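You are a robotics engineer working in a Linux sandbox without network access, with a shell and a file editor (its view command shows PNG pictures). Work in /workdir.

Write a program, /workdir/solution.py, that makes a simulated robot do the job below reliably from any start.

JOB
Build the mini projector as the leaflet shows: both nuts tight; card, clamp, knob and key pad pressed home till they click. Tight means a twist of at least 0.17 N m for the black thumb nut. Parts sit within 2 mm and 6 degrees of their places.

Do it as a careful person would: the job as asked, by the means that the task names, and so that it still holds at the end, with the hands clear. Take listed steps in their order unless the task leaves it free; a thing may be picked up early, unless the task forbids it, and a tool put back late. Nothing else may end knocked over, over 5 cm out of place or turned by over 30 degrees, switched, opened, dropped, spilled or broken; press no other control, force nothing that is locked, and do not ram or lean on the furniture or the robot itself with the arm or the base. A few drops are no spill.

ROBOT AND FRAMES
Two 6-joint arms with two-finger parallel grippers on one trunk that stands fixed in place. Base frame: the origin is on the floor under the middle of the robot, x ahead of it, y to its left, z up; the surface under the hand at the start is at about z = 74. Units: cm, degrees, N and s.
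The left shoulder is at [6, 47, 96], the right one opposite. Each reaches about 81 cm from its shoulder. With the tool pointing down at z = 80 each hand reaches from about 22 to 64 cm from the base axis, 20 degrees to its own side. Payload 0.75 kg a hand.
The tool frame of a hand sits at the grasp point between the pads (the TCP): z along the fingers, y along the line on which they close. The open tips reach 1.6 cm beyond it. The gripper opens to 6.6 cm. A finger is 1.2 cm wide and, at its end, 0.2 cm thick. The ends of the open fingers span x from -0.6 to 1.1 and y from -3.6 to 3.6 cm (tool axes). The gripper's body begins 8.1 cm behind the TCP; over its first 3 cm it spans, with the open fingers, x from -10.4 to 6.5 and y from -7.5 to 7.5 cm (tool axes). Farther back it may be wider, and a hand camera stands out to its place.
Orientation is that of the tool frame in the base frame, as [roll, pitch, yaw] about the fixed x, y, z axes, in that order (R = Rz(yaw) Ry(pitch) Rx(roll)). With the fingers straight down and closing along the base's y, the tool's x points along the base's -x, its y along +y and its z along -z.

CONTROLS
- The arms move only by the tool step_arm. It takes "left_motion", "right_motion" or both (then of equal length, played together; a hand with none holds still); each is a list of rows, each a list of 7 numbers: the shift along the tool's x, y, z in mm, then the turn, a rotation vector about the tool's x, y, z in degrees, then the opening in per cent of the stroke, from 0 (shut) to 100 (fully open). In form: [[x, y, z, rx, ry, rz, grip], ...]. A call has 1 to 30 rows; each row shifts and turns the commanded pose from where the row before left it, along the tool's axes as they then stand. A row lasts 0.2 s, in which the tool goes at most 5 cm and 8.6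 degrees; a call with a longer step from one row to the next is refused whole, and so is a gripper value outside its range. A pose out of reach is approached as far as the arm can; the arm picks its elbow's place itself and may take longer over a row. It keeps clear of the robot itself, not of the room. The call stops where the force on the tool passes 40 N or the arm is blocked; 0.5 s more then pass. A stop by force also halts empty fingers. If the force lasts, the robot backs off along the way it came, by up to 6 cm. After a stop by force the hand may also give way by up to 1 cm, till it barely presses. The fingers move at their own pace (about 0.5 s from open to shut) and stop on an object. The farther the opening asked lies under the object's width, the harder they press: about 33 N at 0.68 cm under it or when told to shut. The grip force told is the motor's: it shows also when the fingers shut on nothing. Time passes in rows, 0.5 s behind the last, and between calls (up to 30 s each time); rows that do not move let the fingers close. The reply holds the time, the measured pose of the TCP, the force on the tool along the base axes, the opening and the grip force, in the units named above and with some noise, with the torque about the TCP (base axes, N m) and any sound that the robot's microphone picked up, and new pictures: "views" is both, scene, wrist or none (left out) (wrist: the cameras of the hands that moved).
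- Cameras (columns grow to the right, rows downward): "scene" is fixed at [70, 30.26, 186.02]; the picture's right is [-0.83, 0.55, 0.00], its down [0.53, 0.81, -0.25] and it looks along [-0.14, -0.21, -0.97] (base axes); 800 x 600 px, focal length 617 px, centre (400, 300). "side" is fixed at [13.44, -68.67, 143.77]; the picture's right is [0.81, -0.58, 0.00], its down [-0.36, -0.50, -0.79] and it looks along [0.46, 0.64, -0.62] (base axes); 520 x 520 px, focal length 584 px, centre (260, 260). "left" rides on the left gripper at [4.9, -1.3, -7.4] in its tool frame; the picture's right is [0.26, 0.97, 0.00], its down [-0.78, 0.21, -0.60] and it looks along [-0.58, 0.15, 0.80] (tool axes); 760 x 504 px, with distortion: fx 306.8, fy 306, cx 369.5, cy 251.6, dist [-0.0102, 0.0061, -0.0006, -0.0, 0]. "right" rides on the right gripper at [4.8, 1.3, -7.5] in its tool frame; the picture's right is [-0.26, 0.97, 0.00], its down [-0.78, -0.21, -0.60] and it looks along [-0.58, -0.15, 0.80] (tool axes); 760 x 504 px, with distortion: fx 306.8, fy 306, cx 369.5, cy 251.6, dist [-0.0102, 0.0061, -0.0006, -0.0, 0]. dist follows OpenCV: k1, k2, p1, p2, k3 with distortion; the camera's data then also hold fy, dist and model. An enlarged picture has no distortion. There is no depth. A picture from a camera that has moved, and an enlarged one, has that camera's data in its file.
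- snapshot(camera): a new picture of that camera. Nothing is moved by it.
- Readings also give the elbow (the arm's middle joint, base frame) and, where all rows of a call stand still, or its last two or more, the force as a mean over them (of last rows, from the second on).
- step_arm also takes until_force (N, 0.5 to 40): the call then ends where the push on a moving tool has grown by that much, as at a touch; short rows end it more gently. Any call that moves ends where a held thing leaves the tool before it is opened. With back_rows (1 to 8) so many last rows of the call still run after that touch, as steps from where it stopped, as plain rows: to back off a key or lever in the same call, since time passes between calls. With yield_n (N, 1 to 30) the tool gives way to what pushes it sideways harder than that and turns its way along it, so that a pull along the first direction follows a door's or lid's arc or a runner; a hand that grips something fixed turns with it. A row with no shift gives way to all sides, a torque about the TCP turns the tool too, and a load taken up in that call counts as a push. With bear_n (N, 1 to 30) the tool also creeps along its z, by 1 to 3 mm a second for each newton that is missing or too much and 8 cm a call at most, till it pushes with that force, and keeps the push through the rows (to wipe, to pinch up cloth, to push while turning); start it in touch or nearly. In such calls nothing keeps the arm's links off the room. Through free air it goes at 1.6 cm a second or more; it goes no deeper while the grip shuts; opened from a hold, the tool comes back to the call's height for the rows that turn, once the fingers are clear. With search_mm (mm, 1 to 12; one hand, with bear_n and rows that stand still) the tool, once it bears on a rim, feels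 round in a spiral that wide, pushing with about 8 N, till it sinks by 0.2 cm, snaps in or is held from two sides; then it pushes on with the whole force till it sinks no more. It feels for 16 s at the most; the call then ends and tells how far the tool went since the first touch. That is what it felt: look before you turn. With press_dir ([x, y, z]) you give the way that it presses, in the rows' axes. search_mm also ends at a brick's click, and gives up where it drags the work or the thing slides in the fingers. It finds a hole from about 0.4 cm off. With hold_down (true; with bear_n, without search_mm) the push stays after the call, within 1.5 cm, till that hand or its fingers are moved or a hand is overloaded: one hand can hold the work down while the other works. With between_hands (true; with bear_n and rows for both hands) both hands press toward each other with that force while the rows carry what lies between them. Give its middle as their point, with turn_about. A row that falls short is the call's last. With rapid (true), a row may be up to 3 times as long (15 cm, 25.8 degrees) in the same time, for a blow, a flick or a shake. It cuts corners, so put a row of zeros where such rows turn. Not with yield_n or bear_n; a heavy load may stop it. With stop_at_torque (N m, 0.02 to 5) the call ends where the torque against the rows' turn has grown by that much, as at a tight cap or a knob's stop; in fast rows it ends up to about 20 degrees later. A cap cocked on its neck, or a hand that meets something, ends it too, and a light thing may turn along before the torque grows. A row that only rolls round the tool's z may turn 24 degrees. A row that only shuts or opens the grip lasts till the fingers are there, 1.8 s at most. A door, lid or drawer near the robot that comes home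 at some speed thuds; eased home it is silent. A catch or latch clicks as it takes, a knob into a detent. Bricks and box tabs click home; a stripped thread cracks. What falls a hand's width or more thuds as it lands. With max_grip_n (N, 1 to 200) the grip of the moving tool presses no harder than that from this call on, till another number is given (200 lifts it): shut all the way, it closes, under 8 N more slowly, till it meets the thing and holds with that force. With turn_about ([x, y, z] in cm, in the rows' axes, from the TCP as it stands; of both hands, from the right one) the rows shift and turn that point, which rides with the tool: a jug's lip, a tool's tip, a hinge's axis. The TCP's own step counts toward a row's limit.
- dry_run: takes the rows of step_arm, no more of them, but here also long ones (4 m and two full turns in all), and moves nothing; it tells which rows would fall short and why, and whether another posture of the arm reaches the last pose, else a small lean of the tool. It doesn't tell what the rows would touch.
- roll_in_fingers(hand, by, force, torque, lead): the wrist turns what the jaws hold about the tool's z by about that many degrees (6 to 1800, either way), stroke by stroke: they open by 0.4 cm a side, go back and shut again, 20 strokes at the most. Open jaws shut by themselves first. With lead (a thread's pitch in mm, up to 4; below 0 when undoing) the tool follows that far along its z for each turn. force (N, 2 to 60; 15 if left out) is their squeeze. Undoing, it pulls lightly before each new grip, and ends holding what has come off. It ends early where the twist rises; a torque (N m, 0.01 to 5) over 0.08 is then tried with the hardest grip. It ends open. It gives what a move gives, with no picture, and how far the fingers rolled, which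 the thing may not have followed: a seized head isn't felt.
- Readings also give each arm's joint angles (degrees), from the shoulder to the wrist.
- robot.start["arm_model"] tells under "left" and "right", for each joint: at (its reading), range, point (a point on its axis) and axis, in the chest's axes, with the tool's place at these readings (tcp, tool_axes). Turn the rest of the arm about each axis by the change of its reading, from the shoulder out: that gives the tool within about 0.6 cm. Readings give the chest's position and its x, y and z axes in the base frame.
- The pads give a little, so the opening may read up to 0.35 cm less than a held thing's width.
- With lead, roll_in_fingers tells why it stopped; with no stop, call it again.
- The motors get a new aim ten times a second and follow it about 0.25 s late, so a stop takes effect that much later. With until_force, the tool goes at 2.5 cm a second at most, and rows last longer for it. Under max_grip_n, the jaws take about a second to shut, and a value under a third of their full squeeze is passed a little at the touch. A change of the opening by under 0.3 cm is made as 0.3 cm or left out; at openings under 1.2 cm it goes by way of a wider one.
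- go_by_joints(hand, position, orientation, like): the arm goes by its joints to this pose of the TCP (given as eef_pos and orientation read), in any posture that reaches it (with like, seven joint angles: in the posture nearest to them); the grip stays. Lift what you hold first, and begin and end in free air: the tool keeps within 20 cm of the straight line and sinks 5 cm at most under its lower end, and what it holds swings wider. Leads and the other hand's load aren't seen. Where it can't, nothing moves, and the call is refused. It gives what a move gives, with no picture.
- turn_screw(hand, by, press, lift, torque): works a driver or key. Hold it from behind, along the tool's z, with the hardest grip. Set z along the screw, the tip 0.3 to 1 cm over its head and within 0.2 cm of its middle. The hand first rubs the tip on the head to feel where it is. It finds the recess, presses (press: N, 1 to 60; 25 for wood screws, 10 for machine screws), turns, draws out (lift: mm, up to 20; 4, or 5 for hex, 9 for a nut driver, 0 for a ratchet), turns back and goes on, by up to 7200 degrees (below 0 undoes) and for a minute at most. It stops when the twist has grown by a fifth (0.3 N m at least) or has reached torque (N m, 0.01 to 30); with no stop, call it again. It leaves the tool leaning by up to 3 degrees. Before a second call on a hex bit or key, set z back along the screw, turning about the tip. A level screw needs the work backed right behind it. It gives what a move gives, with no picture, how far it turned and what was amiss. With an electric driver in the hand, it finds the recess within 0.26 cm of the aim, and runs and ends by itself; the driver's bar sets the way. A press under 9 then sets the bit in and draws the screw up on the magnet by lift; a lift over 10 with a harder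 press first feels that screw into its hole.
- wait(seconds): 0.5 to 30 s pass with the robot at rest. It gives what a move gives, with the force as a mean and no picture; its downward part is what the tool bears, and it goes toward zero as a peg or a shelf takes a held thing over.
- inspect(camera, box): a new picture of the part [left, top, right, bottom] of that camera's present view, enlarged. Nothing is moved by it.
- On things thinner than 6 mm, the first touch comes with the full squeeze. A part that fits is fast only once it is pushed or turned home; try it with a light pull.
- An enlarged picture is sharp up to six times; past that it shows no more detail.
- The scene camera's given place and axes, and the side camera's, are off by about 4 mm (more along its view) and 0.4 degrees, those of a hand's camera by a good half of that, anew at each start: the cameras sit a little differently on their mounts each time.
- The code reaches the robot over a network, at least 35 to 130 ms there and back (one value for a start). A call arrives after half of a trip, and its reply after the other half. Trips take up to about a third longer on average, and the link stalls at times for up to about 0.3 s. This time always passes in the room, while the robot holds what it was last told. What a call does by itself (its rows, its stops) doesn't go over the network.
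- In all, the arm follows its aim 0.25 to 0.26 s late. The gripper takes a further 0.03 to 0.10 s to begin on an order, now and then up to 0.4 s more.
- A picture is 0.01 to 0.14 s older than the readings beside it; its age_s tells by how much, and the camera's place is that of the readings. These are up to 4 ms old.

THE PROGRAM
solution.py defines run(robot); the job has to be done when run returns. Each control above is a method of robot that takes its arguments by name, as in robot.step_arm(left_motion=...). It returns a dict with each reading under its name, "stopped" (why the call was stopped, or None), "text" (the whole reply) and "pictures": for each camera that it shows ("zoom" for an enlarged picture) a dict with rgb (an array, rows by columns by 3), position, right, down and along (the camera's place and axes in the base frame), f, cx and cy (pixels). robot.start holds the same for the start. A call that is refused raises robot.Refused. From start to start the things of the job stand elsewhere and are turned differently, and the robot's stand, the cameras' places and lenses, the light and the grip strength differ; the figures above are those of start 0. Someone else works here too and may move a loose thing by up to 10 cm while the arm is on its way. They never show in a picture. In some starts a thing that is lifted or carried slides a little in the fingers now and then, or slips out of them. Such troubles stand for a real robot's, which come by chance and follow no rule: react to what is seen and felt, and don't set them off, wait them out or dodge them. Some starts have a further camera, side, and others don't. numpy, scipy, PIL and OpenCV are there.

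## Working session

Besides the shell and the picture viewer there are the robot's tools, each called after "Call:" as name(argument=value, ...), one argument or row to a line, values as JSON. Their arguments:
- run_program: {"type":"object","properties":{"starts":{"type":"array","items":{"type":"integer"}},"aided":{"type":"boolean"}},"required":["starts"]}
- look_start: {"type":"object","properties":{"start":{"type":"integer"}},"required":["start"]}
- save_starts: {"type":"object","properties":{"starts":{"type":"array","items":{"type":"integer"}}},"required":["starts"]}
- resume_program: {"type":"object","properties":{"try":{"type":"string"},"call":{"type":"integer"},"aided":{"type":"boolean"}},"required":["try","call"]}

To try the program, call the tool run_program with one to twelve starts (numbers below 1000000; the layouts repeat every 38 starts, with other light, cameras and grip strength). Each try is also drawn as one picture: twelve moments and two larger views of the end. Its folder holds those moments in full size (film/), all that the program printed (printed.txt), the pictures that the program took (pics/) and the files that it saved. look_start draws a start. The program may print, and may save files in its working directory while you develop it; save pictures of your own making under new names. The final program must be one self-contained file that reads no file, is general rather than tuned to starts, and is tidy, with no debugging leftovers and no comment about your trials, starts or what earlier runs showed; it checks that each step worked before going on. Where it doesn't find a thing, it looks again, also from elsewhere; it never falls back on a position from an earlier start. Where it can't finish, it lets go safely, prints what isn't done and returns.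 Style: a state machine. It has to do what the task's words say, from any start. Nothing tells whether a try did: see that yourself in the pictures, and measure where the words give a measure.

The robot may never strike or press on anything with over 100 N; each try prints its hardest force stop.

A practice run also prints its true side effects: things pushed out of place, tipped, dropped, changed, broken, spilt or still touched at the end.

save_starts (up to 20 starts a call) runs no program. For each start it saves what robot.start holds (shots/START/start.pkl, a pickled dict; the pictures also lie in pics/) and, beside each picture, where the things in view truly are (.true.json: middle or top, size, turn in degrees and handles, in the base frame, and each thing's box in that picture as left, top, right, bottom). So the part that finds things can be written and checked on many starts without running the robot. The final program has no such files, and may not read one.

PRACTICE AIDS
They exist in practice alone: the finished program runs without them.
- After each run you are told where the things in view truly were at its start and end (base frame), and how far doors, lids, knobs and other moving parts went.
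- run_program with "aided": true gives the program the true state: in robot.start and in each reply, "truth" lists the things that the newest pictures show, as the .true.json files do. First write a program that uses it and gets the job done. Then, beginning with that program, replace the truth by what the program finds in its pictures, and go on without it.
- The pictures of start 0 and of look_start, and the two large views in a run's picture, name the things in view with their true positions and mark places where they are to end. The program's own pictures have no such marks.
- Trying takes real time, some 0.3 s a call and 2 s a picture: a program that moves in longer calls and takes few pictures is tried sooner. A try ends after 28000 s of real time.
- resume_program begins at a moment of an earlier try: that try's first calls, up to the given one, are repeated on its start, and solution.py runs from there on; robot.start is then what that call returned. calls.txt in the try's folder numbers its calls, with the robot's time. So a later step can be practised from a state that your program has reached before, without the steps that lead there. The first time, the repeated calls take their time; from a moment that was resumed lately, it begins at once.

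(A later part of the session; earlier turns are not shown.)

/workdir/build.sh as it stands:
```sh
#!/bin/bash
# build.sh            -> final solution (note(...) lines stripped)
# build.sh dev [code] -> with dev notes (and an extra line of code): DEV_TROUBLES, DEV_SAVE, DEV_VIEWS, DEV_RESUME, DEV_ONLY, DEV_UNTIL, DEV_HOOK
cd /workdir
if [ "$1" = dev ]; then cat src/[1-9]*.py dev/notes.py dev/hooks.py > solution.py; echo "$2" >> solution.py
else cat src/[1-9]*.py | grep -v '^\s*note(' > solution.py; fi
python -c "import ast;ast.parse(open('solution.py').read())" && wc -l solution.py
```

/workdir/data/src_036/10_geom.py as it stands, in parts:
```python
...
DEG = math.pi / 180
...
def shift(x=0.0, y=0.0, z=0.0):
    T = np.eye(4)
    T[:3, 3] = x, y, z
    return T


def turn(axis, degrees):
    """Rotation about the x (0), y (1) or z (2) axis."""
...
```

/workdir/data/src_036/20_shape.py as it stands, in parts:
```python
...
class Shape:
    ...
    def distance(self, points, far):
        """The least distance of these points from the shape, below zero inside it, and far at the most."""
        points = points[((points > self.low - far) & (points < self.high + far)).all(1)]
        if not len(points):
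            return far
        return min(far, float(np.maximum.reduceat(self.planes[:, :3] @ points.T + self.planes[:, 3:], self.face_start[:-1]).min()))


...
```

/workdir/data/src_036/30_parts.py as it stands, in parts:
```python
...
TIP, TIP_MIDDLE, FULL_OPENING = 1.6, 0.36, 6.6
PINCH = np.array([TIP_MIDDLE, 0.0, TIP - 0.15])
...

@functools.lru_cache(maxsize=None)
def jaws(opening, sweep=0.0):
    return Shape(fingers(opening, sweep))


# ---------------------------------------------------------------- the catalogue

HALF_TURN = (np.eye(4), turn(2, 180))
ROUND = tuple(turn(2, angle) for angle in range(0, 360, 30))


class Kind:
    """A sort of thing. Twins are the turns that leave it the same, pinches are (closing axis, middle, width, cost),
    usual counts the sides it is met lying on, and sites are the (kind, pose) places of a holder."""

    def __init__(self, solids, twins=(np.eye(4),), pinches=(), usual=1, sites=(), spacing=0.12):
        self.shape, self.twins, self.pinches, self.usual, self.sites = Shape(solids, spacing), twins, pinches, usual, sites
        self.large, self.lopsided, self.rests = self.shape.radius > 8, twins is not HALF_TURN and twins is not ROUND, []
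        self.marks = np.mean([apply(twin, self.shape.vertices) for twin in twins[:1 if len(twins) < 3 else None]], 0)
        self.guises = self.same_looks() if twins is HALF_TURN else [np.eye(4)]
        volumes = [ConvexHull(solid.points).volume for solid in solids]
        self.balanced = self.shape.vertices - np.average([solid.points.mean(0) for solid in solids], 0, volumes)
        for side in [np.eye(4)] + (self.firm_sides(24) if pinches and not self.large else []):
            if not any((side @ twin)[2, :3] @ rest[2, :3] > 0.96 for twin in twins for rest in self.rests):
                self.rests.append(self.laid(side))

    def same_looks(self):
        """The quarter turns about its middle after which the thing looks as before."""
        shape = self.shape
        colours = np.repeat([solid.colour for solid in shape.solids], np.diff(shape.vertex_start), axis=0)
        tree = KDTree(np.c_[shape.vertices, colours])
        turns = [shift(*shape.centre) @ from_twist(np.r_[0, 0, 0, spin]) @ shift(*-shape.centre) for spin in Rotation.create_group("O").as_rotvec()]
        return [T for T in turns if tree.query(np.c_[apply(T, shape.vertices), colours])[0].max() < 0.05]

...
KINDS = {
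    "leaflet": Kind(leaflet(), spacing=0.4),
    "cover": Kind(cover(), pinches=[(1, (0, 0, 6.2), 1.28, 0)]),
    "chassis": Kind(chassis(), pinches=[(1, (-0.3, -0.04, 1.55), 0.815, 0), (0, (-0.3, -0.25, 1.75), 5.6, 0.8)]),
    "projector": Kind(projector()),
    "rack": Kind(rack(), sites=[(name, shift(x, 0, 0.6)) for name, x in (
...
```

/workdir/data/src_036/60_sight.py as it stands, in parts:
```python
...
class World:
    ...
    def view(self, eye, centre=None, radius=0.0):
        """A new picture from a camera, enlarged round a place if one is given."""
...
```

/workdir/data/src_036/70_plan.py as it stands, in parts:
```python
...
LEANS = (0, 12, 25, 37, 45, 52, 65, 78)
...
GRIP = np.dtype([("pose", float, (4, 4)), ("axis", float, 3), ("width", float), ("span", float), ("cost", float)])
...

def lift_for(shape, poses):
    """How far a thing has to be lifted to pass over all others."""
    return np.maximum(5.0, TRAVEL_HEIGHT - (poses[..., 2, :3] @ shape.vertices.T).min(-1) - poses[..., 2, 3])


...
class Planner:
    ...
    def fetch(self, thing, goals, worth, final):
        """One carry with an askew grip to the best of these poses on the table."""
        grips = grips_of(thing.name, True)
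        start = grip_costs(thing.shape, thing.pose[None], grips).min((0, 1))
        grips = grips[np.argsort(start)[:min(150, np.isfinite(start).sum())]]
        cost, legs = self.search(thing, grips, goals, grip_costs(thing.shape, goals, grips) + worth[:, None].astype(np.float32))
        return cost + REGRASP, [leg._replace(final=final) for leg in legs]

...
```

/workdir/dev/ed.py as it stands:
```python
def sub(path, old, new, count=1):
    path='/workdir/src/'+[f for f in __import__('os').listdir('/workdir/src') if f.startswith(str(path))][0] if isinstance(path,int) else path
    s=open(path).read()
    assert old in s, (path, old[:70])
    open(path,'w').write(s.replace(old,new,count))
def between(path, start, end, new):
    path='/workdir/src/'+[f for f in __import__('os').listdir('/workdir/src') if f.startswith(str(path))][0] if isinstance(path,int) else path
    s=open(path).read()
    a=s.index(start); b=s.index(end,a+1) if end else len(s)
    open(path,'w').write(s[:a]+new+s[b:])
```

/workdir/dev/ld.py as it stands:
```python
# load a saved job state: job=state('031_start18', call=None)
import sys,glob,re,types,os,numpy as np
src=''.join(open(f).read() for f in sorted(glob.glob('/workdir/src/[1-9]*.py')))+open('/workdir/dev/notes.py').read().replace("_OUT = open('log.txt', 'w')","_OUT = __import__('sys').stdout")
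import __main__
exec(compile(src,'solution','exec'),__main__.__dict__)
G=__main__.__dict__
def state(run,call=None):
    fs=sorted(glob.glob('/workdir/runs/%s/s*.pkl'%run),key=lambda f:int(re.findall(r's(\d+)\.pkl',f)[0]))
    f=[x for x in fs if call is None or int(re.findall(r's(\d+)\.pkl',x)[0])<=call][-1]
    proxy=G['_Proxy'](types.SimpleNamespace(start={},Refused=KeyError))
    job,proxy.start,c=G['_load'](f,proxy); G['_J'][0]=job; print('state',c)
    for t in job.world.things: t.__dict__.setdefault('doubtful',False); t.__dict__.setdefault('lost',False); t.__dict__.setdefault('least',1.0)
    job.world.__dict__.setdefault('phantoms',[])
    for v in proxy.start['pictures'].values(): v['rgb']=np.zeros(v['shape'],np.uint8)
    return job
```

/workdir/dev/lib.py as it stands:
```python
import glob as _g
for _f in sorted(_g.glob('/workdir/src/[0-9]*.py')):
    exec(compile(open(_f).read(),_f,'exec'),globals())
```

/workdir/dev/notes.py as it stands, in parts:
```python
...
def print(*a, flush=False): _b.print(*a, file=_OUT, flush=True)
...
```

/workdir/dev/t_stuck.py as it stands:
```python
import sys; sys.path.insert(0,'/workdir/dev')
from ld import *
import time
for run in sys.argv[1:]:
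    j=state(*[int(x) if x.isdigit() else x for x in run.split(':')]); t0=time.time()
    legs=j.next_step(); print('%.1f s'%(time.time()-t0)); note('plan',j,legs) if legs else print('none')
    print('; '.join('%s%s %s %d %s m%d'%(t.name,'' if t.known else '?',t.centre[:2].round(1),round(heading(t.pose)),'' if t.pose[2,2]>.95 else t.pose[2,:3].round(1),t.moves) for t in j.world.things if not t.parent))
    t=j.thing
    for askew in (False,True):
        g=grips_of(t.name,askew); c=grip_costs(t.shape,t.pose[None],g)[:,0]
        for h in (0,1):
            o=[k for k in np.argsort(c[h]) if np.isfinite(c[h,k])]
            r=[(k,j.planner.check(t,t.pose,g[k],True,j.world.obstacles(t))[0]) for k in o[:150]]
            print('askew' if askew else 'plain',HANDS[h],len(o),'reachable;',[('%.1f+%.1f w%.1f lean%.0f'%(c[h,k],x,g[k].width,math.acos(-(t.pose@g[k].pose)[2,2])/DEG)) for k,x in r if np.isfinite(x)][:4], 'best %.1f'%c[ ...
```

View /tmp/s.png

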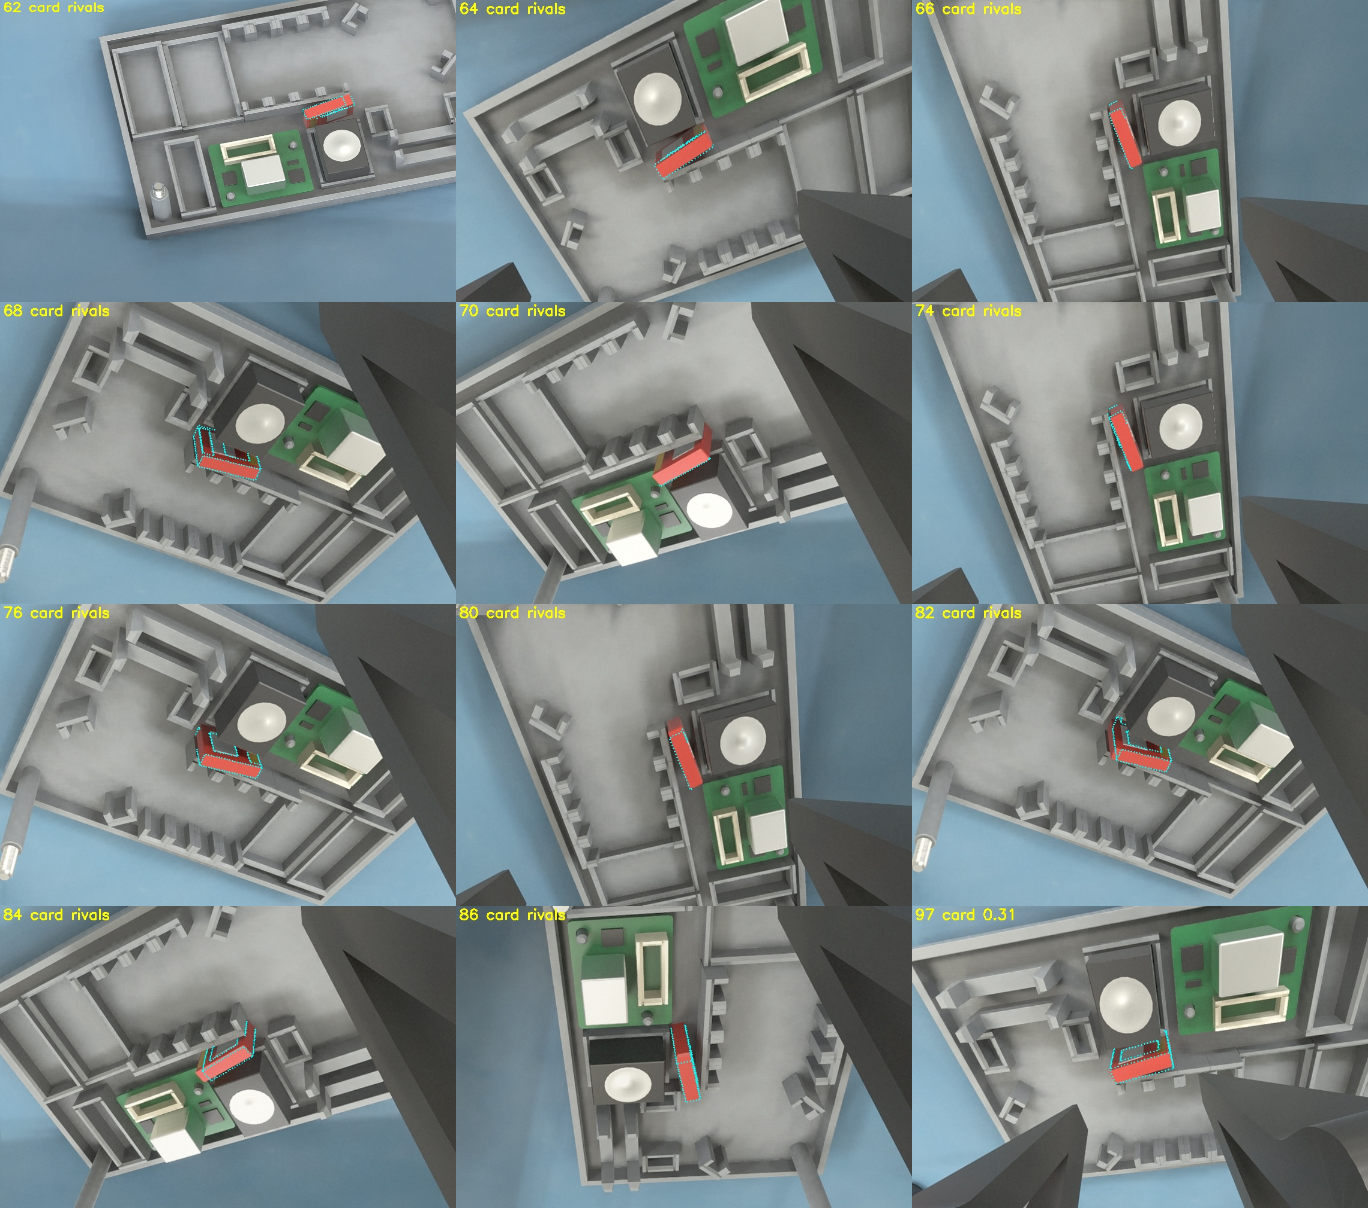

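```bash
cd /workdir/dev; export OMP_NUM_THREADS=1 OPENBLAS_NUM_THREADS=1; python - <<'E'
from ed import *
between(70,'@functools.lru_cache(maxsize=None)\ndef grips_of','def lift_for','''@functools.lru_cache(maxsize=None)
def grips_of(name, makeshift=False):
    """Tool poses in a kind's own frame. Makeshift grips meet its faces at an angle, or take it by its very edge,
    and only serve to fetch it."""
    kind, grips = KINDS[name], []
    closing, half = (turn(2, 90), np.eye(4), turn(0, 90)), (kind.shape.high - kind.shape.low) / 2
    point = PINCH * (0, 1, 1) if name == "nut" else PINCH
    spins = kind.twins[:len(kind.twins) // 2] if len(kind.twins) > 2 else [np.eye(4)]
    slants = list(itertools.product((0, 2), (-45, -30, -15, 15, 30, 45))) if makeshift else [(0, 0)]
    pinches = [*itertools.product(kind.pinches, slants)] + [(pinch, (0, 0)) for pinch in edge_pinches(kind) if makeshift]
    for ((axis, middle, width, cost), (about, slant)), spin in itertools.product(pinches, spins):
        face = np.abs(closing[axis][:3, 2 - about]) @ half
        span = width / math.cos(slant * DEG) + 1.2 * abs(math.tan(slant * DEG))
        if span < FULL_OPENING - 0.6 and width / 2 * abs(math.tan(slant * DEG)) < face:
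            base = spin @ shift(*middle) @ closing[axis]
            grips += [(base @ turn(about, slant) @ turn(1, quarter + lean) @ flip @ shift(*-point), base[:3, 1], width, span,
                       cost + abs(slant) / 15) for quarter, lean, flip in itertools.product(range(0, 360, 90), LEANS, HALF_TURN)]
    return np.array(grips, GRIP).view(np.recarray)


def edge_pinches(kind):
    """A small kind's pinches moved out toward its edges and corners, where it still is as wide as they expect."""
    shape, found = kind.shape, []
    for axis, middle, width, cost in () if kind.large else kind.pinches:
        places = [[at] if k == axis else [at, shape.low[k] + 0.4, shape.high[k] - 0.4] for k, at in enumerate(middle)]
        for place in itertools.product(*places):
            pads = [np.add(place, side * (width / 2 - 0.1) * np.eye(3)[axis])[None] for side in (1, -1)]
            if np.abs(np.subtract(place, middle)).max() > 0.2 and all(shape.distance(pad, 1.0) < 0.08 for pad in pads):
                found.append((axis, place, width, cost + 0.7 + np.linalg.norm(np.subtract(place, shape.centre)) / 4))
    return found


''')
sub(70,'"""One carry with an askew grip','"""One carry with a makeshift grip')
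E
python - <<'E'
from lib import *
print({n:(len(edge_pinches(k)),len(grips_of(n,True))) for n,k in KINDS.items() if k.pinches})
E
python t_stuck.py 037_start14:218 | cut -c1-250 | grep -v ^leaflet
```

```text
{'cover': (0, 768), 'chassis': (0, 768), 'board': (14, 3968), 'speaker': (24, 3584), 'card': (20, 2816), 'funnel': (8, 2048), 'lamp': (18, 2560), 'orange plate': (26, 2944), 'white plate': (26, 2944), 'blue plate': (26, 2944), 'mirror': (26, 2688), 'fan': (20, 2816), 'lens': (5, 21312), 'clamp': (48, 7936), 'nut': (9, 12672), 'keypad': (24, 3200), 'knob': (9, 10368)}
state 218
2.9 s
   plan card right w2.6 lean12->(43,-23)12
plain left 13 reachable; [] best 0.5
plain right 27 reachable; [] best 0.3
askew left 189 reachable; ['3.8+1.9 w2.6 lean12', '3.8+1.9 w2.6 lean12', '4.0+1.7 w2.6 lean25', '4.0+1.7 w2.6 lean25'] best 1.4
askew right 348 reachable; ['2.0+1.9 w2.6 lean12', '2.1+1.9 w2.6 lean12', '2.4+1.6 w2.6 lean25', '2.4+1.6 w2.6 lean25'] best 1.2
```

```bash
cd /workdir; ./build.sh dev "DEV_HOOK=drop_hook(SMALL+('cover',),6,0.3); DEV_TROUBLES=999; DEV_CALLS=1900; MOST_TROUBLES=999; DEV_SAVE=1; DEV_VIEWS=1"; rm -rf data/src_036; cp -r src data/src_038; df -h /workdir | tail -1; du -sh runs
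```

```text
2972 solution.py
/dev/vda        252G   13G   70G  15% /
8.9G	runs
```

Call:
run_program(
  starts=[0,2,4,7,8,11,14,18,23,25,31,37],
  aided=true,
)

```text
start 0: the program ran to its end; ended at 2313 s after 1344 calls; force stops 0; side effects: none; picture: runs/038_start0/film.png
truly, at the start (base frame, cm): projector chassis middle [43.1, 10.3, 77.5], turned -88.0 degrees; finned lamp block middle [39.1, 45.8, 76.2], turned 37.0 degrees; reflector funnel middle [41.0, 38.9, 76.2], turned 87.0 degrees; grooved lens plate middle [53.0, 46.0, 76.8], turned -90.0 degrees; orange heat filter middle [53.0, 38.0, 76.8], turned -90.0 degrees; blue picture panel middle [53.0, 50.0, 76.8], turned -90.0 degrees; grooved lens plate middle [53.0, 34.0, 76.8], turned -90.0 degrees; green framed mirror middle [53.0, 42.0, 76.8], turned -90.0 degrees; cooling fan middle [68.6, 35.2, 76.0], turned -115.0 degrees; green main board middle [56.5, 22.0, 75.0], turned -63.0 degrees; speaker middle [61.6, 50.3, 75.1], turned 159.0 degrees; projector lens middle [31.6, -11.0, 75.8], turned -60.0 degrees; white projector cover middle [65.0, -24.5, 77.4], turned 35.0 degrees; red driver card middle [28.4, 28.3, 75.8], turned -84.0 degrees; yellow lens clamp middle [38.2, -22.7, 74.6], turned 59.0 degrees; black thumb nut middle [27.4, -19.7, 74.6], turned 54.0 degrees
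truly, at the end (base frame, cm): projector chassis middle [34.3, 7.4, 77.5], turned -151.0 degrees; finned lamp block middle [42.2, 9.1, 77.0], turned -151.0 degrees; reflector funnel middle [39.6, 7.6, 77.0], turned -151.0 degrees; grooved lens plate middle [37.6, 6.5, 77.0], turned -151.0 degrees; orange heat filter middle [36.4, 5.8, 77.0], turned -151.0 degrees; blue picture panel middle [35.1, 5.1, 77.0], turned 29.0 degrees; grooved lens plate middle [33.9, 4.4, 77.0], turned -151.0 degrees; green framed mirror middle [30.4, 2.5, 77.0], turned 74.0 degrees; cooling fan middle [38.4, 13.5, 76.8], turned 29.0 degrees; green main board middle [35.1, 11.9, 76.3], turned -151.0 degrees; speaker middle [31.5, 9.8, 75.9], turned -151.0 degrees; projector lens middle [27.0, 8.7, 77.4], turned -152.0 degrees; white projector cover middle [34.3, 7.4, 79.0], turned -151.0 degrees; red driver card middle [36.0, 11.1, 76.8], turned -151.0 degrees; yellow lens clamp middle [28.2, 6.4, 77.2], turned -151.0 degrees; black thumb nut middle [29.5, -1.0, 80.6], turned 41.0 degrees

start 2: the program ran to its end; ended at 1954 s after 1048 calls; force stops 2, the hardest at 42 N; side effects: none; picture: runs/038_start2/film.png
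truly, at the start (base frame, cm): projector chassis middle [44.9, 6.0, 77.5], turned -93.0 degrees; finned lamp block middle [69.1, 46.1, 76.2], turned 95.0 degrees; reflector funnel middle [30.2, 8.5, 76.2], turned -177.0 degrees; grooved lens plate middle [50.6, 41.3, 76.8], turned -95.0 degrees; orange heat filter middle [49.9, 33.3, 76.8], turned -95.0 degrees; blue picture panel middle [50.9, 45.3, 76.8], turned -95.0 degrees; grooved lens plate middle [49.5, 29.3, 76.8], turned -95.0 degrees; green framed mirror middle [50.2, 37.3, 76.8], turned -95.0 degrees; cooling fan middle [32.6, 2.5, 76.0], turned -59.0 degrees; green main board middle [32.8, 46.9, 75.0], turned -56.0 degrees; speaker middle [38.4, 31.7, 75.1], turned 70.0 degrees; projector lens middle [61.5, 13.3, 75.8], turned 78.0 degrees; white projector cover middle [56.8, -33.1, 77.4], turned -20.0 degrees; red driver card middle [35.1, 24.4, 75.8], turned -87.0 degrees; yellow lens clamp middle [56.6, -3.7, 74.6], turned -93.0 degrees; black thumb nut middle [32.6, -3.2, 74.6], turned -151.0 degrees
truly, at the end (base frame, cm): projector chassis middle [32.5, 10.1, 77.5], turned -81.0 degrees; finned lamp block middle [33.7, 18.0, 77.0], turned -81.0 degrees; reflector funnel middle [34.2, 15.1, 77.0], turned -81.0 degrees; grooved lens plate middle [34.5, 12.8, 77.0], turned -81.0 degrees; orange heat filter middle [34.7, 11.4, 77.0], turned -82.0 degrees; blue picture panel middle [34.9, 10.0, 77.0], turned -81.0 degrees; grooved lens plate middle [35.1, 8.6, 77.0], turned -81.0 degrees; green framed mirror middle [35.8, 4.7, 77.0], turned -36.0 degrees; cooling fan middle [28.3, 16.1, 76.8], turned 98.0 degrees; green main board middle [28.6, 12.4, 76.3], turned -81.0 degrees; speaker middle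 [29.2, 8.3, 75.9], turned -81.0 degrees; projector lens middle [28.7, 3.7, 77.4], turned -82.0 degrees; white projector cover middle [32.5, 10.0, 79.0], turned -81.0 degrees; red driver card middle [29.6, 13.0, 76.8], turned 98.0 degrees; black thumb nut middle [38.7, 2.6, 80.6], turned -166.0 degrees; black thumb nut middle [26.3, 17.6, 80.6], turned 148.0 degrees

start 4: the program ran to its end; ended at 1530 s after 911 calls; force stops 0; side effects: none; picture: runs/038_start4/film.png
truly, at the start (base frame, cm): projector chassis middle [48.7, 4.2, 77.5], turned -162.0 degrees; finned lamp block middle [47.2, 17.6, 76.2], turned -145.0 degrees; reflector funnel middle [37.8, 34.7, 76.2], turned -50.0 degrees; grooved lens plate middle [46.2, 40.3, 76.8], turned -88.0 degrees; orange heat filter middle [46.5, 32.3, 76.8], turned -88.0 degrees; blue picture panel middle [46.1, 44.3, 76.8], turned -88.0 degrees; grooved lens plate middle [46.6, 28.3, 76.8], turned -88.0 degrees; green framed mirror middle [46.4, 36.3, 76.8], turned -88.0 degrees; cooling fan middle [31.6, 43.6, 76.0], turned 172.0 degrees; green main board middle [62.6, 26.6, 75.0], turned -178.0 degrees; speaker middle [40.6, 17.1, 75.1], turned -171.0 degrees; projector lens middle [30.6, -14.3, 75.9], turned -143.0 degrees; white projector cover middle [51.5, -29.4, 77.4], turned 167.0 degrees; red driver card middle [32.1, 26.9, 75.8], turned -69.0 degrees; yellow lens clamp middle [49.4, -11.4, 74.6], turned 72.0 degrees; black thumb nut middle [60.1, -16.3, 74.6], turned -21.0 degrees
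truly, at the end (base frame, cm): projector chassis middle [31.5, 3.6, 77.5], turned -160.0 degrees; finned lamp block middle [39.5, 3.9, 77.0], turned -160.0 degrees; reflector funnel middle [36.8, 2.9, 77.0], turned -160.0 degrees; grooved lens plate middle [34.6, 2.2, 77.0], turned -160.0 degrees; orange heat filter middle [33.2, 1.7, 77.0], turned -160.0 degrees; blue picture panel middle [31.9, 1.2, 77.0], turned 20.0 degrees; grooved lens plate middle [30.6, 0.7, 77.0], turned -160.0 degrees; green framed mirror middle [26.9, -0.6, 77.0], turned -115.0 degrees; cooling fan middle [36.6, 8.9, 76.8], turned 20.0 degrees; green main board middle [33.0, 7.8, 76.3], turned -160.0 degrees; speaker middle [29.1, 6.4, 75.9], turned -160.0 degrees; projector lens middle [24.5, 6.0, 77.4], turned -160.0 degrees; white projector cover middle [31.4, 3.6, 79.0], turned -160.0 degrees; red driver card middle [33.8, 6.9, 76.8], turned 20.0 degrees; yellow lens clamp middle [25.3, 3.6, 77.2], turned -160.0 degrees; black thumb nut middle [37.7, 11.1, 80.6], turned -38.0 degrees

start 7: the program ran to its end; ended at 2492 s after 1082 calls; force stops 0; side effects: none; picture: runs/038_start7/film.png
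truly, at the start (base frame, cm): projector chassis middle [53.7, 12.5, 77.5], turned -1.0 degrees; finned lamp block middle [35.7, 15.5, 76.2], turned 61.0 degrees; reflector funnel middle [39.2, 40.7, 76.2], turned -81.0 degrees; grooved lens plate middle [61.5, 39.4, 76.8], turned -106.0 degrees; orange heat filter middle [59.3, 31.8, 76.8], turned -106.0 degrees; blue picture panel middle [62.7, 43.3, 76.8], turned -106.0 degrees; grooved lens plate middle [58.1, 27.9, 76.8], turned -106.0 degrees; green framed mirror middle [60.4, 35.6, 76.8], turned -106.0 degrees; cooling fan middle [46.6, 57.1, 76.0], turned -99.0 degrees; green main board middle [69.6, 11.9, 75.0], turned 61.0 degrees; speaker middle [39.9, 51.6, 75.1], turned -67.0 degrees; projector lens middle [48.2, -21.5, 75.8], turned -141.0 degrees; white projector cover middle [65.1, -32.2, 77.4], turned 163.0 degrees; red driver card middle [46.1, 28.9, 75.8], turned -89.0 degrees; yellow lens clamp middle [61.9, -1.2, 74.6], turned -121.0 degrees; black thumb nut middle [55.7, 2.1, 74.6], turned 111.0 degrees
truly, at the end (base frame, cm): projector chassis middle [37.5, 4.1, 77.5], turned -90.0 degrees; finned lamp block middle [39.9, 11.8, 77.0], turned -90.0 degrees; reflector funnel middle [39.9, 8.8, 77.0], turned -90.0 degrees; grooved lens plate middle [39.9, 6.5, 77.0], turned -90.0 degrees; orange heat filter middle [39.9, 5.1, 77.0], turned -90.0 degrees; blue picture panel middle [39.9, 3.7, 77.0], turned -90.0 degrees; grooved lens plate middle [39.9, 2.3, 77.0], turned -90.0 degrees; green framed mirror middle [39.9, -1.7, 77.0], turned 136.0 degrees; cooling fan middle [34.1, 10.7, 76.8], turned 91.0 degrees; green main board middle [48.0, 3.8, 75.7], turned 1.0 degrees; speaker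 middle [34.0, 2.8, 75.9], turned 90.0 degrees; white projector cover middle [29.6, 4.1, 78.8], turned -89.0 degrees; red driver card middle [46.1, 28.9, 75.8], turned -89.0 degrees; yellow lens clamp middle [35.5, -1.7, 77.2], turned 91.0 degrees; black thumb nut middle [55.7, 2.1, 74.6], turned 111.0 degrees; black thumb nut middle [35.8, -24.8, 74.6], turned 75.0 degrees

start 8: the program ran to its end; ended at 1705 s after 940 calls; force stops 0; side effects: none; picture: runs/038_start8/film.png
truly, at the start (base frame, cm): projector chassis middle [47.0, 2.7, 77.5], turned -54.0 degrees; finned lamp block middle [30.9, 50.7, 76.2], turned -28.0 degrees; reflector funnel middle [57.6, 48.9, 76.2], turned 82.0 degrees; grooved lens plate middle [48.6, 34.3, 76.8], turned -66.0 degrees; orange heat filter middle [51.7, 27.0, 76.8], turned -66.0 degrees; blue picture panel middle [47.0, 38.0, 76.8], turned -66.0 degrees; grooved lens plate middle [53.3, 23.3, 76.8], turned -66.0 degrees; green framed mirror middle [50.2, 30.7, 76.8], turned -66.0 degrees; cooling fan middle [35.4, 39.8, 76.0], turned -106.0 degrees; green main board middle [26.1, 5.0, 75.0], turned -17.0 degrees; speaker middle [36.5, 46.2, 75.1], turned 108.0 degrees; projector lens middle [59.3, -14.7, 75.8], turned -175.0 degrees; white projector cover middle [52.6, -27.8, 77.4], turned 167.0 degrees; red driver card middle [24.8, 13.9, 75.8], turned -111.0 degrees; yellow lens clamp middle [36.4, -29.4, 74.6], turned -21.0 degrees; black thumb nut middle [30.2, -39.6, 74.6], turned -70.0 degrees
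truly, at the end (base frame, cm): projector chassis middle [35.3, 2.8, 77.5], turned -106.0 degrees; finned lamp block middle [39.8, 9.5, 77.0], turned -107.0 degrees; reflector funnel middle [39.0, 6.7, 77.0], turned -107.0 degrees; grooved lens plate middle [37.1, 0.4, 77.0], turned -106.0 degrees; orange heat filter middle [37.9, 3.1, 77.0], turned 74.0 degrees; blue picture panel middle [37.5, 1.8, 77.0], turned 74.0 degrees; grooved lens plate middle [38.3, 4.5, 77.0], turned -106.0 degrees; green framed mirror middle [36.0, -3.4, 77.0], turned -61.0 degrees; cooling fan middle [34.0, 10.1, 76.8], turned 73.0 degrees; speaker middle [31.6, 2.6, 75.9], turned 73.0 degrees; projector lens middle [29.2, -1.4, 77.4], turned -107.0 degrees; white projector cover middle [35.4, 2.9, 79.0], turned -106.0 degrees; red driver card middle [33.9, 6.7, 76.8], turned 74.0 degrees; yellow lens clamp middle [31.7, -2.1, 77.2], turned -106.0 degrees; black thumb nut middle [37.8, -6.5, 80.6], turned -43.0 degrees; black thumb nut middle [32.9, 12.3, 80.6], turned 27.0 degrees

start 11: the program ran to its end; ended at 1838 s after 997 calls; force stops 0; side effects: none; picture: runs/038_start11/film.png
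truly, at the start (base frame, cm): projector chassis middle [49.8, 12.9, 77.5], turned 1.0 degrees; finned lamp block middle [33.8, 39.2, 76.2], turned -95.0 degrees; reflector funnel middle [28.4, 45.4, 76.2], turned -39.0 degrees; grooved lens plate middle [47.3, 51.0, 76.8], turned -79.0 degrees; orange heat filter middle [48.8, 43.1, 76.8], turned -79.0 degrees; blue picture panel middle [46.5, 54.9, 76.8], turned -79.0 degrees; grooved lens plate middle [49.5, 39.2, 76.8], turned -79.0 degrees; green framed mirror middle [48.0, 47.1, 76.8], turned -79.0 degrees; cooling fan middle [64.2, 28.6, 76.0], turned 11.0 degrees; green main board middle [34.5, 10.0, 75.0], turned -110.0 degrees; speaker middle [37.2, 23.1, 75.1], turned 132.0 degrees; projector lens middle [30.0, 0.3, 75.8], turned -131.0 degrees; white projector cover middle [62.4, -23.9, 77.4], turned -77.0 degrees; red driver card middle [29.6, 29.0, 75.8], turned -67.0 degrees; yellow lens clamp middle [37.0, -16.3, 74.6], turned -107.0 degrees; black thumb nut middle [55.7, -2.6, 74.6], turned -109.0 degrees
truly, at the end (base frame, cm): projector chassis middle [31.4, 8.5, 77.5], turned -94.0 degrees; finned lamp block middle [34.3, 16.0, 77.0], turned -94.0 degrees; reflector funnel middle [34.1, 13.0, 77.0], turned -94.0 degrees; grooved lens plate middle [33.7, 6.5, 77.0], turned 86.0 degrees; orange heat filter middle [33.9, 9.3, 77.0], turned -94.0 degrees; blue picture panel middle [33.8, 7.9, 77.0], turned 86.0 degrees; grooved lens plate middle [34.0, 10.7, 77.0], turned -93.0 degrees; green framed mirror middle [33.5, 2.5, 77.0], turned -49.0 degrees; cooling fan middle [28.6, 15.3, 76.8], turned 86.0 degrees; green main board middle [28.2, 11.6, 76.3], turned -94.0 degrees; speaker middle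 [27.9, 7.4, 75.9], turned -94.0 degrees; projector lens middle [26.4, 3.0, 77.4], turned 86.0 degrees; white projector cover middle [31.5, 8.5, 79.0], turned -94.0 degrees; red driver card middle [29.3, 11.9, 76.8], turned 85.0 degrees; yellow lens clamp middle [29.0, 2.8, 77.2], turned 86.0 degrees; black thumb nut middle [27.0, 17.2, 80.6], turned -24.0 degrees

start 14: the program ran to its end; ended at 1879 s after 1020 calls; force stops 0; side effects: none; picture: runs/038_start14/film.png
truly, at the start (base frame, cm): projector chassis middle [42.5, 1.0, 77.5], turned 96.0 degrees; finned lamp block middle [44.7, 29.9, 76.2], turned -33.0 degrees; reflector funnel middle [42.9, 42.5, 76.2], turned 62.0 degrees; grooved lens plate middle [53.7, 31.4, 76.8], turned -92.0 degrees; orange heat filter middle [53.3, 23.4, 76.8], turned -92.0 degrees; blue picture panel middle [53.8, 35.4, 76.8], turned -92.0 degrees; grooved lens plate middle [53.1, 19.4, 76.8], turned -92.0 degrees; green framed mirror middle [53.5, 27.4, 76.8], turned -92.0 degrees; cooling fan middle [58.2, 1.1, 76.0], turned 168.0 degrees; green main board middle [42.0, 22.7, 75.0], turned 39.0 degrees; speaker middle [24.9, 29.6, 75.1], turned 144.0 degrees; projector lens middle [55.1, -6.6, 75.8], turned -56.0 degrees; white projector cover middle [51.7, -37.0, 77.4], turned 51.0 degrees; red driver card middle [25.7, 20.4, 75.8], turned -76.0 degrees; yellow lens clamp middle [25.7, 6.8, 74.6], turned -23.0 degrees; black thumb nut middle [48.3, -18.6, 74.6], turned 76.0 degrees
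truly, at the end (base frame, cm): projector chassis middle [35.5, -2.8, 77.5], turned -73.0 degrees; finned lamp block middle [35.6, 5.2, 77.0], turned -73.0 degrees; reflector funnel middle [36.5, 2.4, 77.0], turned -73.0 degrees; grooved lens plate middle [38.4, -3.9, 77.0], turned -73.0 degrees; orange heat filter middle [37.6, -1.2, 77.0], turned -73.0 degrees; blue picture panel middle [38.0, -2.5, 77.0], turned 107.0 degrees; grooved lens plate middle [37.1, 0.1, 77.0], turned -73.0 degrees; green framed mirror middle [39.5, -7.7, 77.0], turned -28.0 degrees; cooling fan middle [30.5, 2.5, 76.8], turned -73.0 degrees; green main board middle [31.4, -1.1, 76.3], turned -73.0 degrees; speaker middle [32.6, -5.1, 75.9], turned 108.0 degrees; projector lens middle [32.7, -9.8, 77.4], turned -73.0 degrees; white projector cover middle [35.5, -2.8, 79.0], turned -73.0 degrees; red driver card middle [32.3, -0.4, 76.8], turned -74.0 degrees; yellow lens clamp middle [35.2, -9.0, 77.2], turned 107.0 degrees; black thumb nut middle [28.3, 3.7, 80.6], turned 73.0 degrees

start 18: the program ran to its end; ended at 2489 s after 1194 calls; force stops 0; side effects: none; picture: runs/038_start18/film.png
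truly, at the start (base frame, cm): projector chassis middle [51.2, 4.7, 77.5], turned -98.0 degrees; finned lamp block middle [69.4, 20.0, 76.2], turned 1.0 degrees; reflector funnel middle [48.9, 37.7, 76.2], turned -173.0 degrees; grooved lens plate middle [56.6, 38.0, 76.8], turned -90.0 degrees; orange heat filter middle [56.7, 30.0, 76.8], turned -90.0 degrees; blue picture panel middle [56.6, 42.0, 76.8], turned -90.0 degrees; grooved lens plate middle [56.7, 26.0, 76.8], turned -90.0 degrees; green framed mirror middle [56.6, 34.0, 76.8], turned -90.0 degrees; cooling fan middle [34.6, 14.1, 76.0], turned 69.0 degrees; green main board middle [37.7, 20.1, 75.0], turned -10.0 degrees; speaker middle [71.0, 37.6, 75.1], turned -57.0 degrees; projector lens middle [66.4, 8.5, 75.8], turned 135.0 degrees; white projector cover middle [69.5, -30.4, 77.4], turned 52.0 degrees; red driver card middle [46.2, 25.7, 75.8], turned -79.0 degrees; yellow lens clamp middle [37.4, 0.7, 74.6], turned 55.0 degrees; black thumb nut middle [54.0, -39.7, 74.6], turned -103.0 degrees
truly, at the end (base frame, cm): projector chassis middle [39.6, 5.5, 77.5], turned -118.0 degrees; finned lamp block middle [45.4, 11.2, 77.0], turned -118.0 degrees; reflector funnel middle [44.0, 8.6, 77.0], turned -118.0 degrees; grooved lens plate middle [42.9, 6.5, 77.0], turned -118.0 degrees; orange heat filter middle [42.2, 5.3, 77.0], turned -118.0 degrees; blue picture panel middle [41.5, 4.1, 77.0], turned 62.0 degrees; grooved lens plate middle [40.9, 2.8, 77.0], turned 62.0 degrees; green framed mirror middle [49.3, 20.8, 76.8], turned -77.0 degrees; cooling fan middle [39.8, 12.9, 76.8], turned -118.0 degrees; green main board middle [37.9, 9.8, 76.3], turned -118.0 degrees; speaker middle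 [35.9, 6.0, 75.9], turned 61.0 degrees; projector lens middle [32.8, 2.7, 77.4], turned -118.0 degrees; white projector cover middle [39.6, 5.6, 79.0], turned -118.0 degrees; red driver card middle [38.7, 7.3, 76.1], turned 61.0 degrees; yellow lens clamp middle [35.0, 1.4, 77.2], turned -118.0 degrees; black thumb nut middle [40.1, -4.2, 80.6], turned 127.0 degrees

start 23: the program ran to its end; ended at 2357 s after 1187 calls; force stops 0; side effects: none; picture: runs/038_start23/film.png
truly, at the start (base frame, cm): projector chassis middle [27.5, 6.3, 77.5], turned -63.0 degrees; finned lamp block middle [50.7, 21.9, 76.2], turned -33.0 degrees; reflector funnel middle [31.6, 51.8, 76.2], turned 28.0 degrees; grooved lens plate middle [39.5, 39.1, 76.8], turned -88.0 degrees; orange heat filter middle [39.8, 31.1, 76.8], turned -88.0 degrees; blue picture panel middle [39.4, 43.1, 76.8], turned -88.0 degrees; grooved lens plate middle [39.9, 27.1, 76.8], turned -88.0 degrees; green framed mirror middle [39.7, 35.1, 76.8], turned -88.0 degrees; cooling fan middle [56.0, 33.6, 76.0], turned 141.0 degrees; green main board middle [44.3, 5.0, 75.0], turned -97.0 degrees; speaker middle [47.0, 48.1, 75.1], turned 4.0 degrees; projector lens middle [23.0, -25.8, 75.8], turned -167.0 degrees; white projector cover middle [44.5, -27.7, 77.4], turned 176.0 degrees; red driver card middle [22.9, 31.4, 75.8], turned -113.0 degrees; yellow lens clamp middle [20.3, -12.7, 74.6], turned -29.0 degrees; black thumb nut middle [30.8, -23.0, 74.6], turned -40.0 degrees
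truly, at the end (base frame, cm): projector chassis middle [33.1, 4.8, 77.5], turned -95.0 degrees; finned lamp block middle [36.1, 12.2, 77.0], turned -95.0 degrees; reflector funnel middle [35.9, 9.3, 77.0], turned -95.0 degrees; grooved lens plate middle [35.6, 6.9, 77.0], turned -95.0 degrees; orange heat filter middle [35.5, 5.6, 77.0], turned -95.0 degrees; blue picture panel middle [35.4, 4.2, 77.0], turned -95.0 degrees; grooved lens plate middle [35.3, 2.7, 77.0], turned -95.0 degrees; green framed mirror middle [35.0, -1.2, 77.0], turned -50.0 degrees; cooling fan middle [30.4, 11.6, 76.8], turned 85.0 degrees; green main board middle [29.8, 7.9, 76.3], turned -95.0 degrees; speaker middle [29.5, 3.7, 75.9], turned -95.0 degrees; projector lens middle [27.9, -0.7, 77.4], turned -94.0 degrees; white projector cover middle [33.0, 4.8, 79.0], turned -95.0 degrees; red driver card middle [31.0, 8.3, 76.8], turned 84.0 degrees; yellow lens clamp middle [30.5, -0.8, 77.2], turned 85.0 degrees; black thumb nut middle [28.8, 13.6, 80.6], turned 150.0 degrees

start 25: the program ran to its end; ended at 1586 s after 906 calls; force stops 0; side effects: none; picture: runs/038_start25/film.png
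truly, at the start (base frame, cm): projector chassis middle [40.0, 10.2, 77.5], turned -72.0 degrees; finned lamp block middle [36.5, 40.4, 76.2], turned -51.0 degrees; reflector funnel middle [48.1, 62.6, 76.2], turned 147.0 degrees; grooved lens plate middle [53.9, 45.7, 76.8], turned -70.0 degrees; orange heat filter middle [56.6, 38.1, 76.8], turned -70.0 degrees; blue picture panel middle [52.5, 49.4, 76.8], turned -70.0 degrees; grooved lens plate middle [58.0, 34.4, 76.8], turned -70.0 degrees; green framed mirror middle [55.3, 41.9, 76.8], turned -70.0 degrees; cooling fan middle [56.4, 22.4, 76.0], turned -102.0 degrees; green main board middle [68.6, 39.9, 75.0], turned 29.0 degrees; speaker middle [54.3, 15.5, 75.1], turned -61.0 degrees; projector lens middle [66.2, 4.1, 75.8], turned -117.0 degrees; white projector cover middle [69.2, -22.8, 77.4], turned 104.0 degrees; red driver card middle [34.0, 25.6, 75.8], turned -111.0 degrees; yellow lens clamp middle [54.0, 8.4, 74.6], turned 46.0 degrees; black thumb nut middle [63.5, 13.1, 74.6], turned -109.0 degrees
truly, at the end (base frame, cm): projector chassis middle [36.9, 12.8, 77.5], turned -87.0 degrees; finned lamp block middle [38.9, 20.6, 77.0], turned -87.0 degrees; reflector funnel middle [39.0, 17.6, 77.0], turned -87.0 degrees; grooved lens plate middle [39.2, 15.3, 77.0], turned -87.0 degrees; orange heat filter middle [39.2, 13.9, 77.0], turned -87.0 degrees; blue picture panel middle [39.3, 12.5, 77.0], turned -87.0 degrees; grooved lens plate middle [39.4, 11.1, 77.0], turned 93.0 degrees; green framed mirror middle [39.6, 7.1, 77.0], turned -42.0 degrees; cooling fan middle [33.3, 19.2, 76.8], turned 93.0 degrees; green main board middle [33.2, 15.5, 76.3], turned -87.0 degrees; speaker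 middle [33.5, 11.3, 75.9], turned -87.0 degrees; projector lens middle [32.5, 6.8, 77.4], turned -87.0 degrees; white projector cover middle [36.8, 12.8, 79.0], turned -87.0 degrees; red driver card middle [34.3, 15.9, 76.8], turned 92.0 degrees; yellow lens clamp middle [35.0, 6.9, 77.2], turned -87.0 degrees; black thumb nut middle [42.2, 4.7, 80.6], turned -12.0 degrees

start 31: the program ran to its end; ended at 1309 s after 769 calls; force stops 0; side effects: pj nut1 on the floor; picture: runs/038_start31/film.png
truly, at the start (base frame, cm): projector chassis middle [36.0, 14.3, 77.5], turned 175.0 degrees; finned lamp block middle [30.5, 44.3, 76.2], turned 50.0 degrees; reflector funnel middle [63.8, 41.7, 76.2], turned -163.0 degrees; grooved lens plate middle [47.5, 44.3, 76.8], turned -88.0 degrees; orange heat filter middle [47.8, 36.3, 76.8], turned -88.0 degrees; blue picture panel middle [47.4, 48.3, 76.8], turned -88.0 degrees; grooved lens plate middle [48.0, 32.3, 76.8], turned -88.0 degrees; green framed mirror middle [47.7, 40.3, 76.8], turned -88.0 degrees; cooling fan middle [23.9, 35.2, 76.0], turned -119.0 degrees; green main board middle [59.6, 52.0, 75.0], turned -6.0 degrees; speaker middle [51.5, 19.8, 75.1], turned 14.0 degrees; projector lens middle [53.7, -2.5, 75.8], turned 165.0 degrees; white projector cover middle [62.0, -22.2, 77.4], turned -105.0 degrees; red driver card middle [26.7, 28.0, 75.8], turned -94.0 degrees; yellow lens clamp middle [36.0, -34.5, 74.6], turned -76.0 degrees; black thumb nut middle [42.9, -20.8, 74.6], turned 42.0 degrees
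truly, at the end (base frame, cm): projector chassis middle [27.1, 65.4, 77.5], turned 160.0 degrees; finned lamp block middle [33.5, 60.4, 77.0], turned 160.0 degrees; reflector funnel middle [30.5, 61.6, 77.3], turned 160.0 degrees; grooved lens plate middle [28.5, 62.3, 77.0], turned 160.0 degrees; orange heat filter middle [27.2, 62.7, 77.0], turned 160.0 degrees; blue picture panel middle [25.9, 63.2, 77.0], turned 160.0 degrees; grooved lens plate middle [24.6, 63.7, 77.0], turned 160.0 degrees; green framed mirror middle [20.9, 65.1, 77.0], turned -155.0 degrees; cooling fan middle [34.4, 66.1, 76.8], turned 160.0 degrees; green main board middle [31.0, 67.6, 76.3], turned 160.0 degrees; speaker middle [27.1, 69.1, 75.9], turned 160.0 degrees; projector lens middle [23.3, 71.8, 77.4], turned 160.0 degrees; white projector cover middle [27.2, 65.4, 79.0], turned 160.0 degrees; red driver card middle [31.0, 66.4, 76.8], turned 160.0 degrees; yellow lens clamp middle [22.4, 69.4, 77.2], turned 160.0 degrees; black thumb nut middle [17.6, 63.6, 80.6], turned 66.0 degrees

start 37: the program ran to its end; ended at 1591 s after 898 calls; force stops 0; side effects: none; picture: runs/038_start37/film.png
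truly, at the start (base frame, cm): projector chassis middle [28.7, 11.0, 77.5], turned 84.0 degrees; finned lamp block middle [26.4, 52.1, 76.2], turned -115.0 degrees; reflector funnel middle [48.8, 1.9, 76.2], turned 176.0 degrees; grooved lens plate middle [43.2, 42.1, 76.8], turned -75.0 degrees; orange heat filter middle [45.3, 34.4, 76.8], turned -75.0 degrees; blue picture panel middle [42.2, 46.0, 76.8], turned -75.0 degrees; grooved lens plate middle [46.3, 30.5, 76.8], turned -75.0 degrees; green framed mirror middle [44.2, 38.3, 76.8], turned -75.0 degrees; cooling fan middle [41.8, 19.7, 76.0], turned 16.0 degrees; green main board middle [49.1, 13.8, 75.0], turned -134.0 degrees; speaker middle [24.5, 38.2, 75.1], turned 33.0 degrees; projector lens middle [25.5, -9.7, 75.8], turned 130.0 degrees; white projector cover middle [49.8, -17.9, 77.4], turned -107.0 degrees; red driver card middle [24.3, 27.5, 75.8], turned -75.0 degrees; yellow lens clamp middle [25.3, -22.4, 74.6], turned -28.0 degrees; black thumb nut middle [42.7, 8.0, 74.6], turned 84.0 degrees
truly, at the end (base frame, cm): projector chassis middle [30.9, 8.0, 77.5], turned -105.0 degrees; finned lamp block middle [35.2, 14.8, 77.0], turned -105.0 degrees; reflector funnel middle [34.5, 12.0, 77.0], turned -105.0 degrees; grooved lens plate middle [39.3, 18.8, 74.3], turned -118.0 degrees; orange heat filter middle [33.5, 8.4, 77.0], turned -105.0 degrees; blue picture panel middle [33.1, 7.0, 77.0], turned -105.0 degrees; grooved lens plate middle [33.8, 9.7, 77.0], turned -105.0 degrees; green framed mirror middle [31.7, 1.8, 77.0], turned -60.0 degrees; cooling fan middle [29.5, 15.3, 76.8], turned -105.0 degrees; green main board middle [28.3, 11.7, 76.3], turned -105.0 degrees;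 speaker middle [27.2, 7.7, 75.9], turned -105.0 degrees; projector lens middle [24.9, 3.6, 77.4], turned -105.0 degrees; white projector cover middle [31.0, 8.1, 79.0], turned -105.0 degrees; red driver card middle [29.4, 11.8, 76.8], turned -106.0 degrees; yellow lens clamp middle [27.4, 3.0, 77.2], turned -106.0 degrees; black thumb nut middle [28.3, 17.5, 80.6], turned -41.0 degrees
```

```bash
cd /workdir/dev; python drops.py 038 | cut -c1-200
```

```text
== 0
  c105-152 board ok | [39.0 12.8 76.6] tilt 16 | 
  c187-228 card OFF SEATED card [0.1 -0.8 3.1] OFF | [30.9 25.7 75.3] tilt 0 | 
  c284-326 orange plate ok | [48.7 -5.2 76.2] tilt 0 | 
  c384-447 blue plate ok | [37.9 19.6 76.2] tilt 180 | 
  c457-582 fan ok | [47.3 11.8 76.0] tilt 90 | insert: # does not enter its seat
  c592-873 mirror ok | [53.0 17.0 74.3] tilt 90 | 
  c1106-1250 nut OFF SEATED nut [165.7 100.2 -1.0] OFF |  | 
  c1261-1342 keypad end |  | 
== 2
  c327-376 fan ok | [29.0 4.2 77.4] tilt 60 | 
  c869-1046 knob GAVEUP |  | examine: # is not where it was*6
== 4
  c197-257 lamp ok | [43.8 13.0 75.8] tilt 66 | 
  c267-345 orange plate ok | [57.3 32.0 74.3] tilt 90 | 
  c406-489 blue plate ok | [43.6 11.7 75.2] tilt 90 | 
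== 7
  c84-348 board GAVEUP | [52.8 41.7 74.9] tilt 145 | grasp: left arm force on tool changed by as much; approach: # is not where it was; grasp: fingers do not get down to #*2; approach: # is not where 
  c423-531 lamp ok | [56.1 12.2 75.0] tilt 90 | 
  c542-617 orange plate ok | [39.8 4.1 76.7] tilt 90 | 
  c628-663 white plate ok | [58.9 12.6 74.3] tilt 90 | 
  c717-759 blue plate ok | [56.6 20.7 74.7] tilt 100 | 
   1080 GAVE UP cover
== 8
  c85-137 board ok | [27.2 5.0 75.0] tilt 0 | 
  c149-183 speaker ok | [37.0 46.3 75.1] tilt 0 | 
  c194-272 card OFF SEATED card [0.3 -0.3 3.1] OFF | [27.8 12.4 74.3] tilt 90 | 
  c349-388 white plate ok | [44.1 11.5 76.2] tilt 0 | 
  c421-459 blue plate ok | [48.0 40.8 75.7] tilt 104 | 
  c714-815 nut OFF SEATED nut [166.7 99.0 -1.0] OFF |  | 
  c829-883 keypad next |  | 
  c883-938 knob end |  | 
== 11
  c178-236 funnel ok | [35.8 28.5 75.3] tilt 90 | 
  c291-331 white plate ok | [47.8 44.9 76.8] tilt 1 | 
  c365-407 blue plate ok | [48.7 41.2 76.8] tilt 0 | 
  c464-518 lens ok | [41.1 -19.4 77.1] tilt 90 | 
  c655-745 nut OFF SEATED nut [14.4 197.6 -61.0] OFF |  | 
  c782-935 nut ok | [53.9 4.8 74.6] tilt 180 | 
== 14
  c116-181 speaker ok | [33.8 5.1 77.0] tilt 88 | 
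  c269-318 lamp ok | [40.6 24.3 75.0] tilt 90 | 
  c353-392 white plate ok | [45.9 24.5 74.3] tilt 90 | 
  c402-479 white plate ok | [39.4 36.6 74.3] tilt 90 | 
  c653-712 clamp ok | [37.9 27.6 74.6] tilt 90 | 
  c748-845 nut OFF SEATED nut [82.1 20.7 -56.0] OFF | [46.8 -16.9 75.1] tilt 90 | 
== 18
  c125-234 card GAVEUP | [41.0 7.6 76.1] tilt 127 | choose: no way to take #*6
  c268-342 lamp ok | [67.0 21.0 75.0] tilt 90 | 
  c398-496 white plate ok | [42.9 2.8 76.7] tilt 90 | grasp: fingers did not close on #
  c551-602 mirror GAVEUP | [49.3 20.8 76.8] tilt 90 | choose: no way to take #*6
  c612-649 lens ok | [68.8 -9.2 75.8] tilt 23 | 
  c718-921 cover ok | [68.1 -34.1 77.4] tilt 0 | carry: a pose is out of reach*2
== 23
  c231-266 funnel ok | [40.1 17.7 76.2] tilt 0 | 
  c415-473 mirror ok | [40.7 31.9 76.2] tilt 90 | 
  c582-717 cover ok | [32.2 -15.8 78.0] tilt 5 | choose: no way to take #*2
  c849-1077 nut ok | [40.1 -12.2 75.1] tilt 90 | 
== 25
  c81-117 speaker ok | [53.6 15.3 75.1] tilt 0 | 
  c127-229 card OFF SEATED card [-2.3 4.7 19.1] OFF | [35.7 25.3 74.9] tilt 90 | choose: no way to take #*4
  c401-434 mirror ok | [39.3 6.4 77.0] tilt 180 | 
  c444-491 lens ok | [57.4 22.4 75.8] tilt 5 | insert: # has turned in fingers
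  c502-555 clamp ok | [45.5 38.5 74.6] tilt 90 | 
== 31
  c71-109 board ok | [37.4 11.9 77.0] tilt 0 | 
  c559-665 nut GAVEUP | [17.6 63.6 80.6] tilt 0 | grasp: fingers do not get down to #; carry: projector has been moved; sweep: left arm held thing left tool; approach: # is not where it was; grasp: fi
  c719-768 knob end |  | 
== 37
  c145-182 card OFF SEATED card [0.1 -0.2 3.1] OFF | [28.0 20.1 75.3] tilt 0 | 
  c269-317 white plate ok | [39.2 17.8 76.2] tilt 20 | examine: # is not where it was
   334 GAVE UP white plate
  c500-547 lens ok | [25.1 -0.5 77.4] tilt 51 | 
Counter({'ok': 42, 'OFF': 8, 'GAVEUP': 5, 'end': 3, 'next': 1})
```

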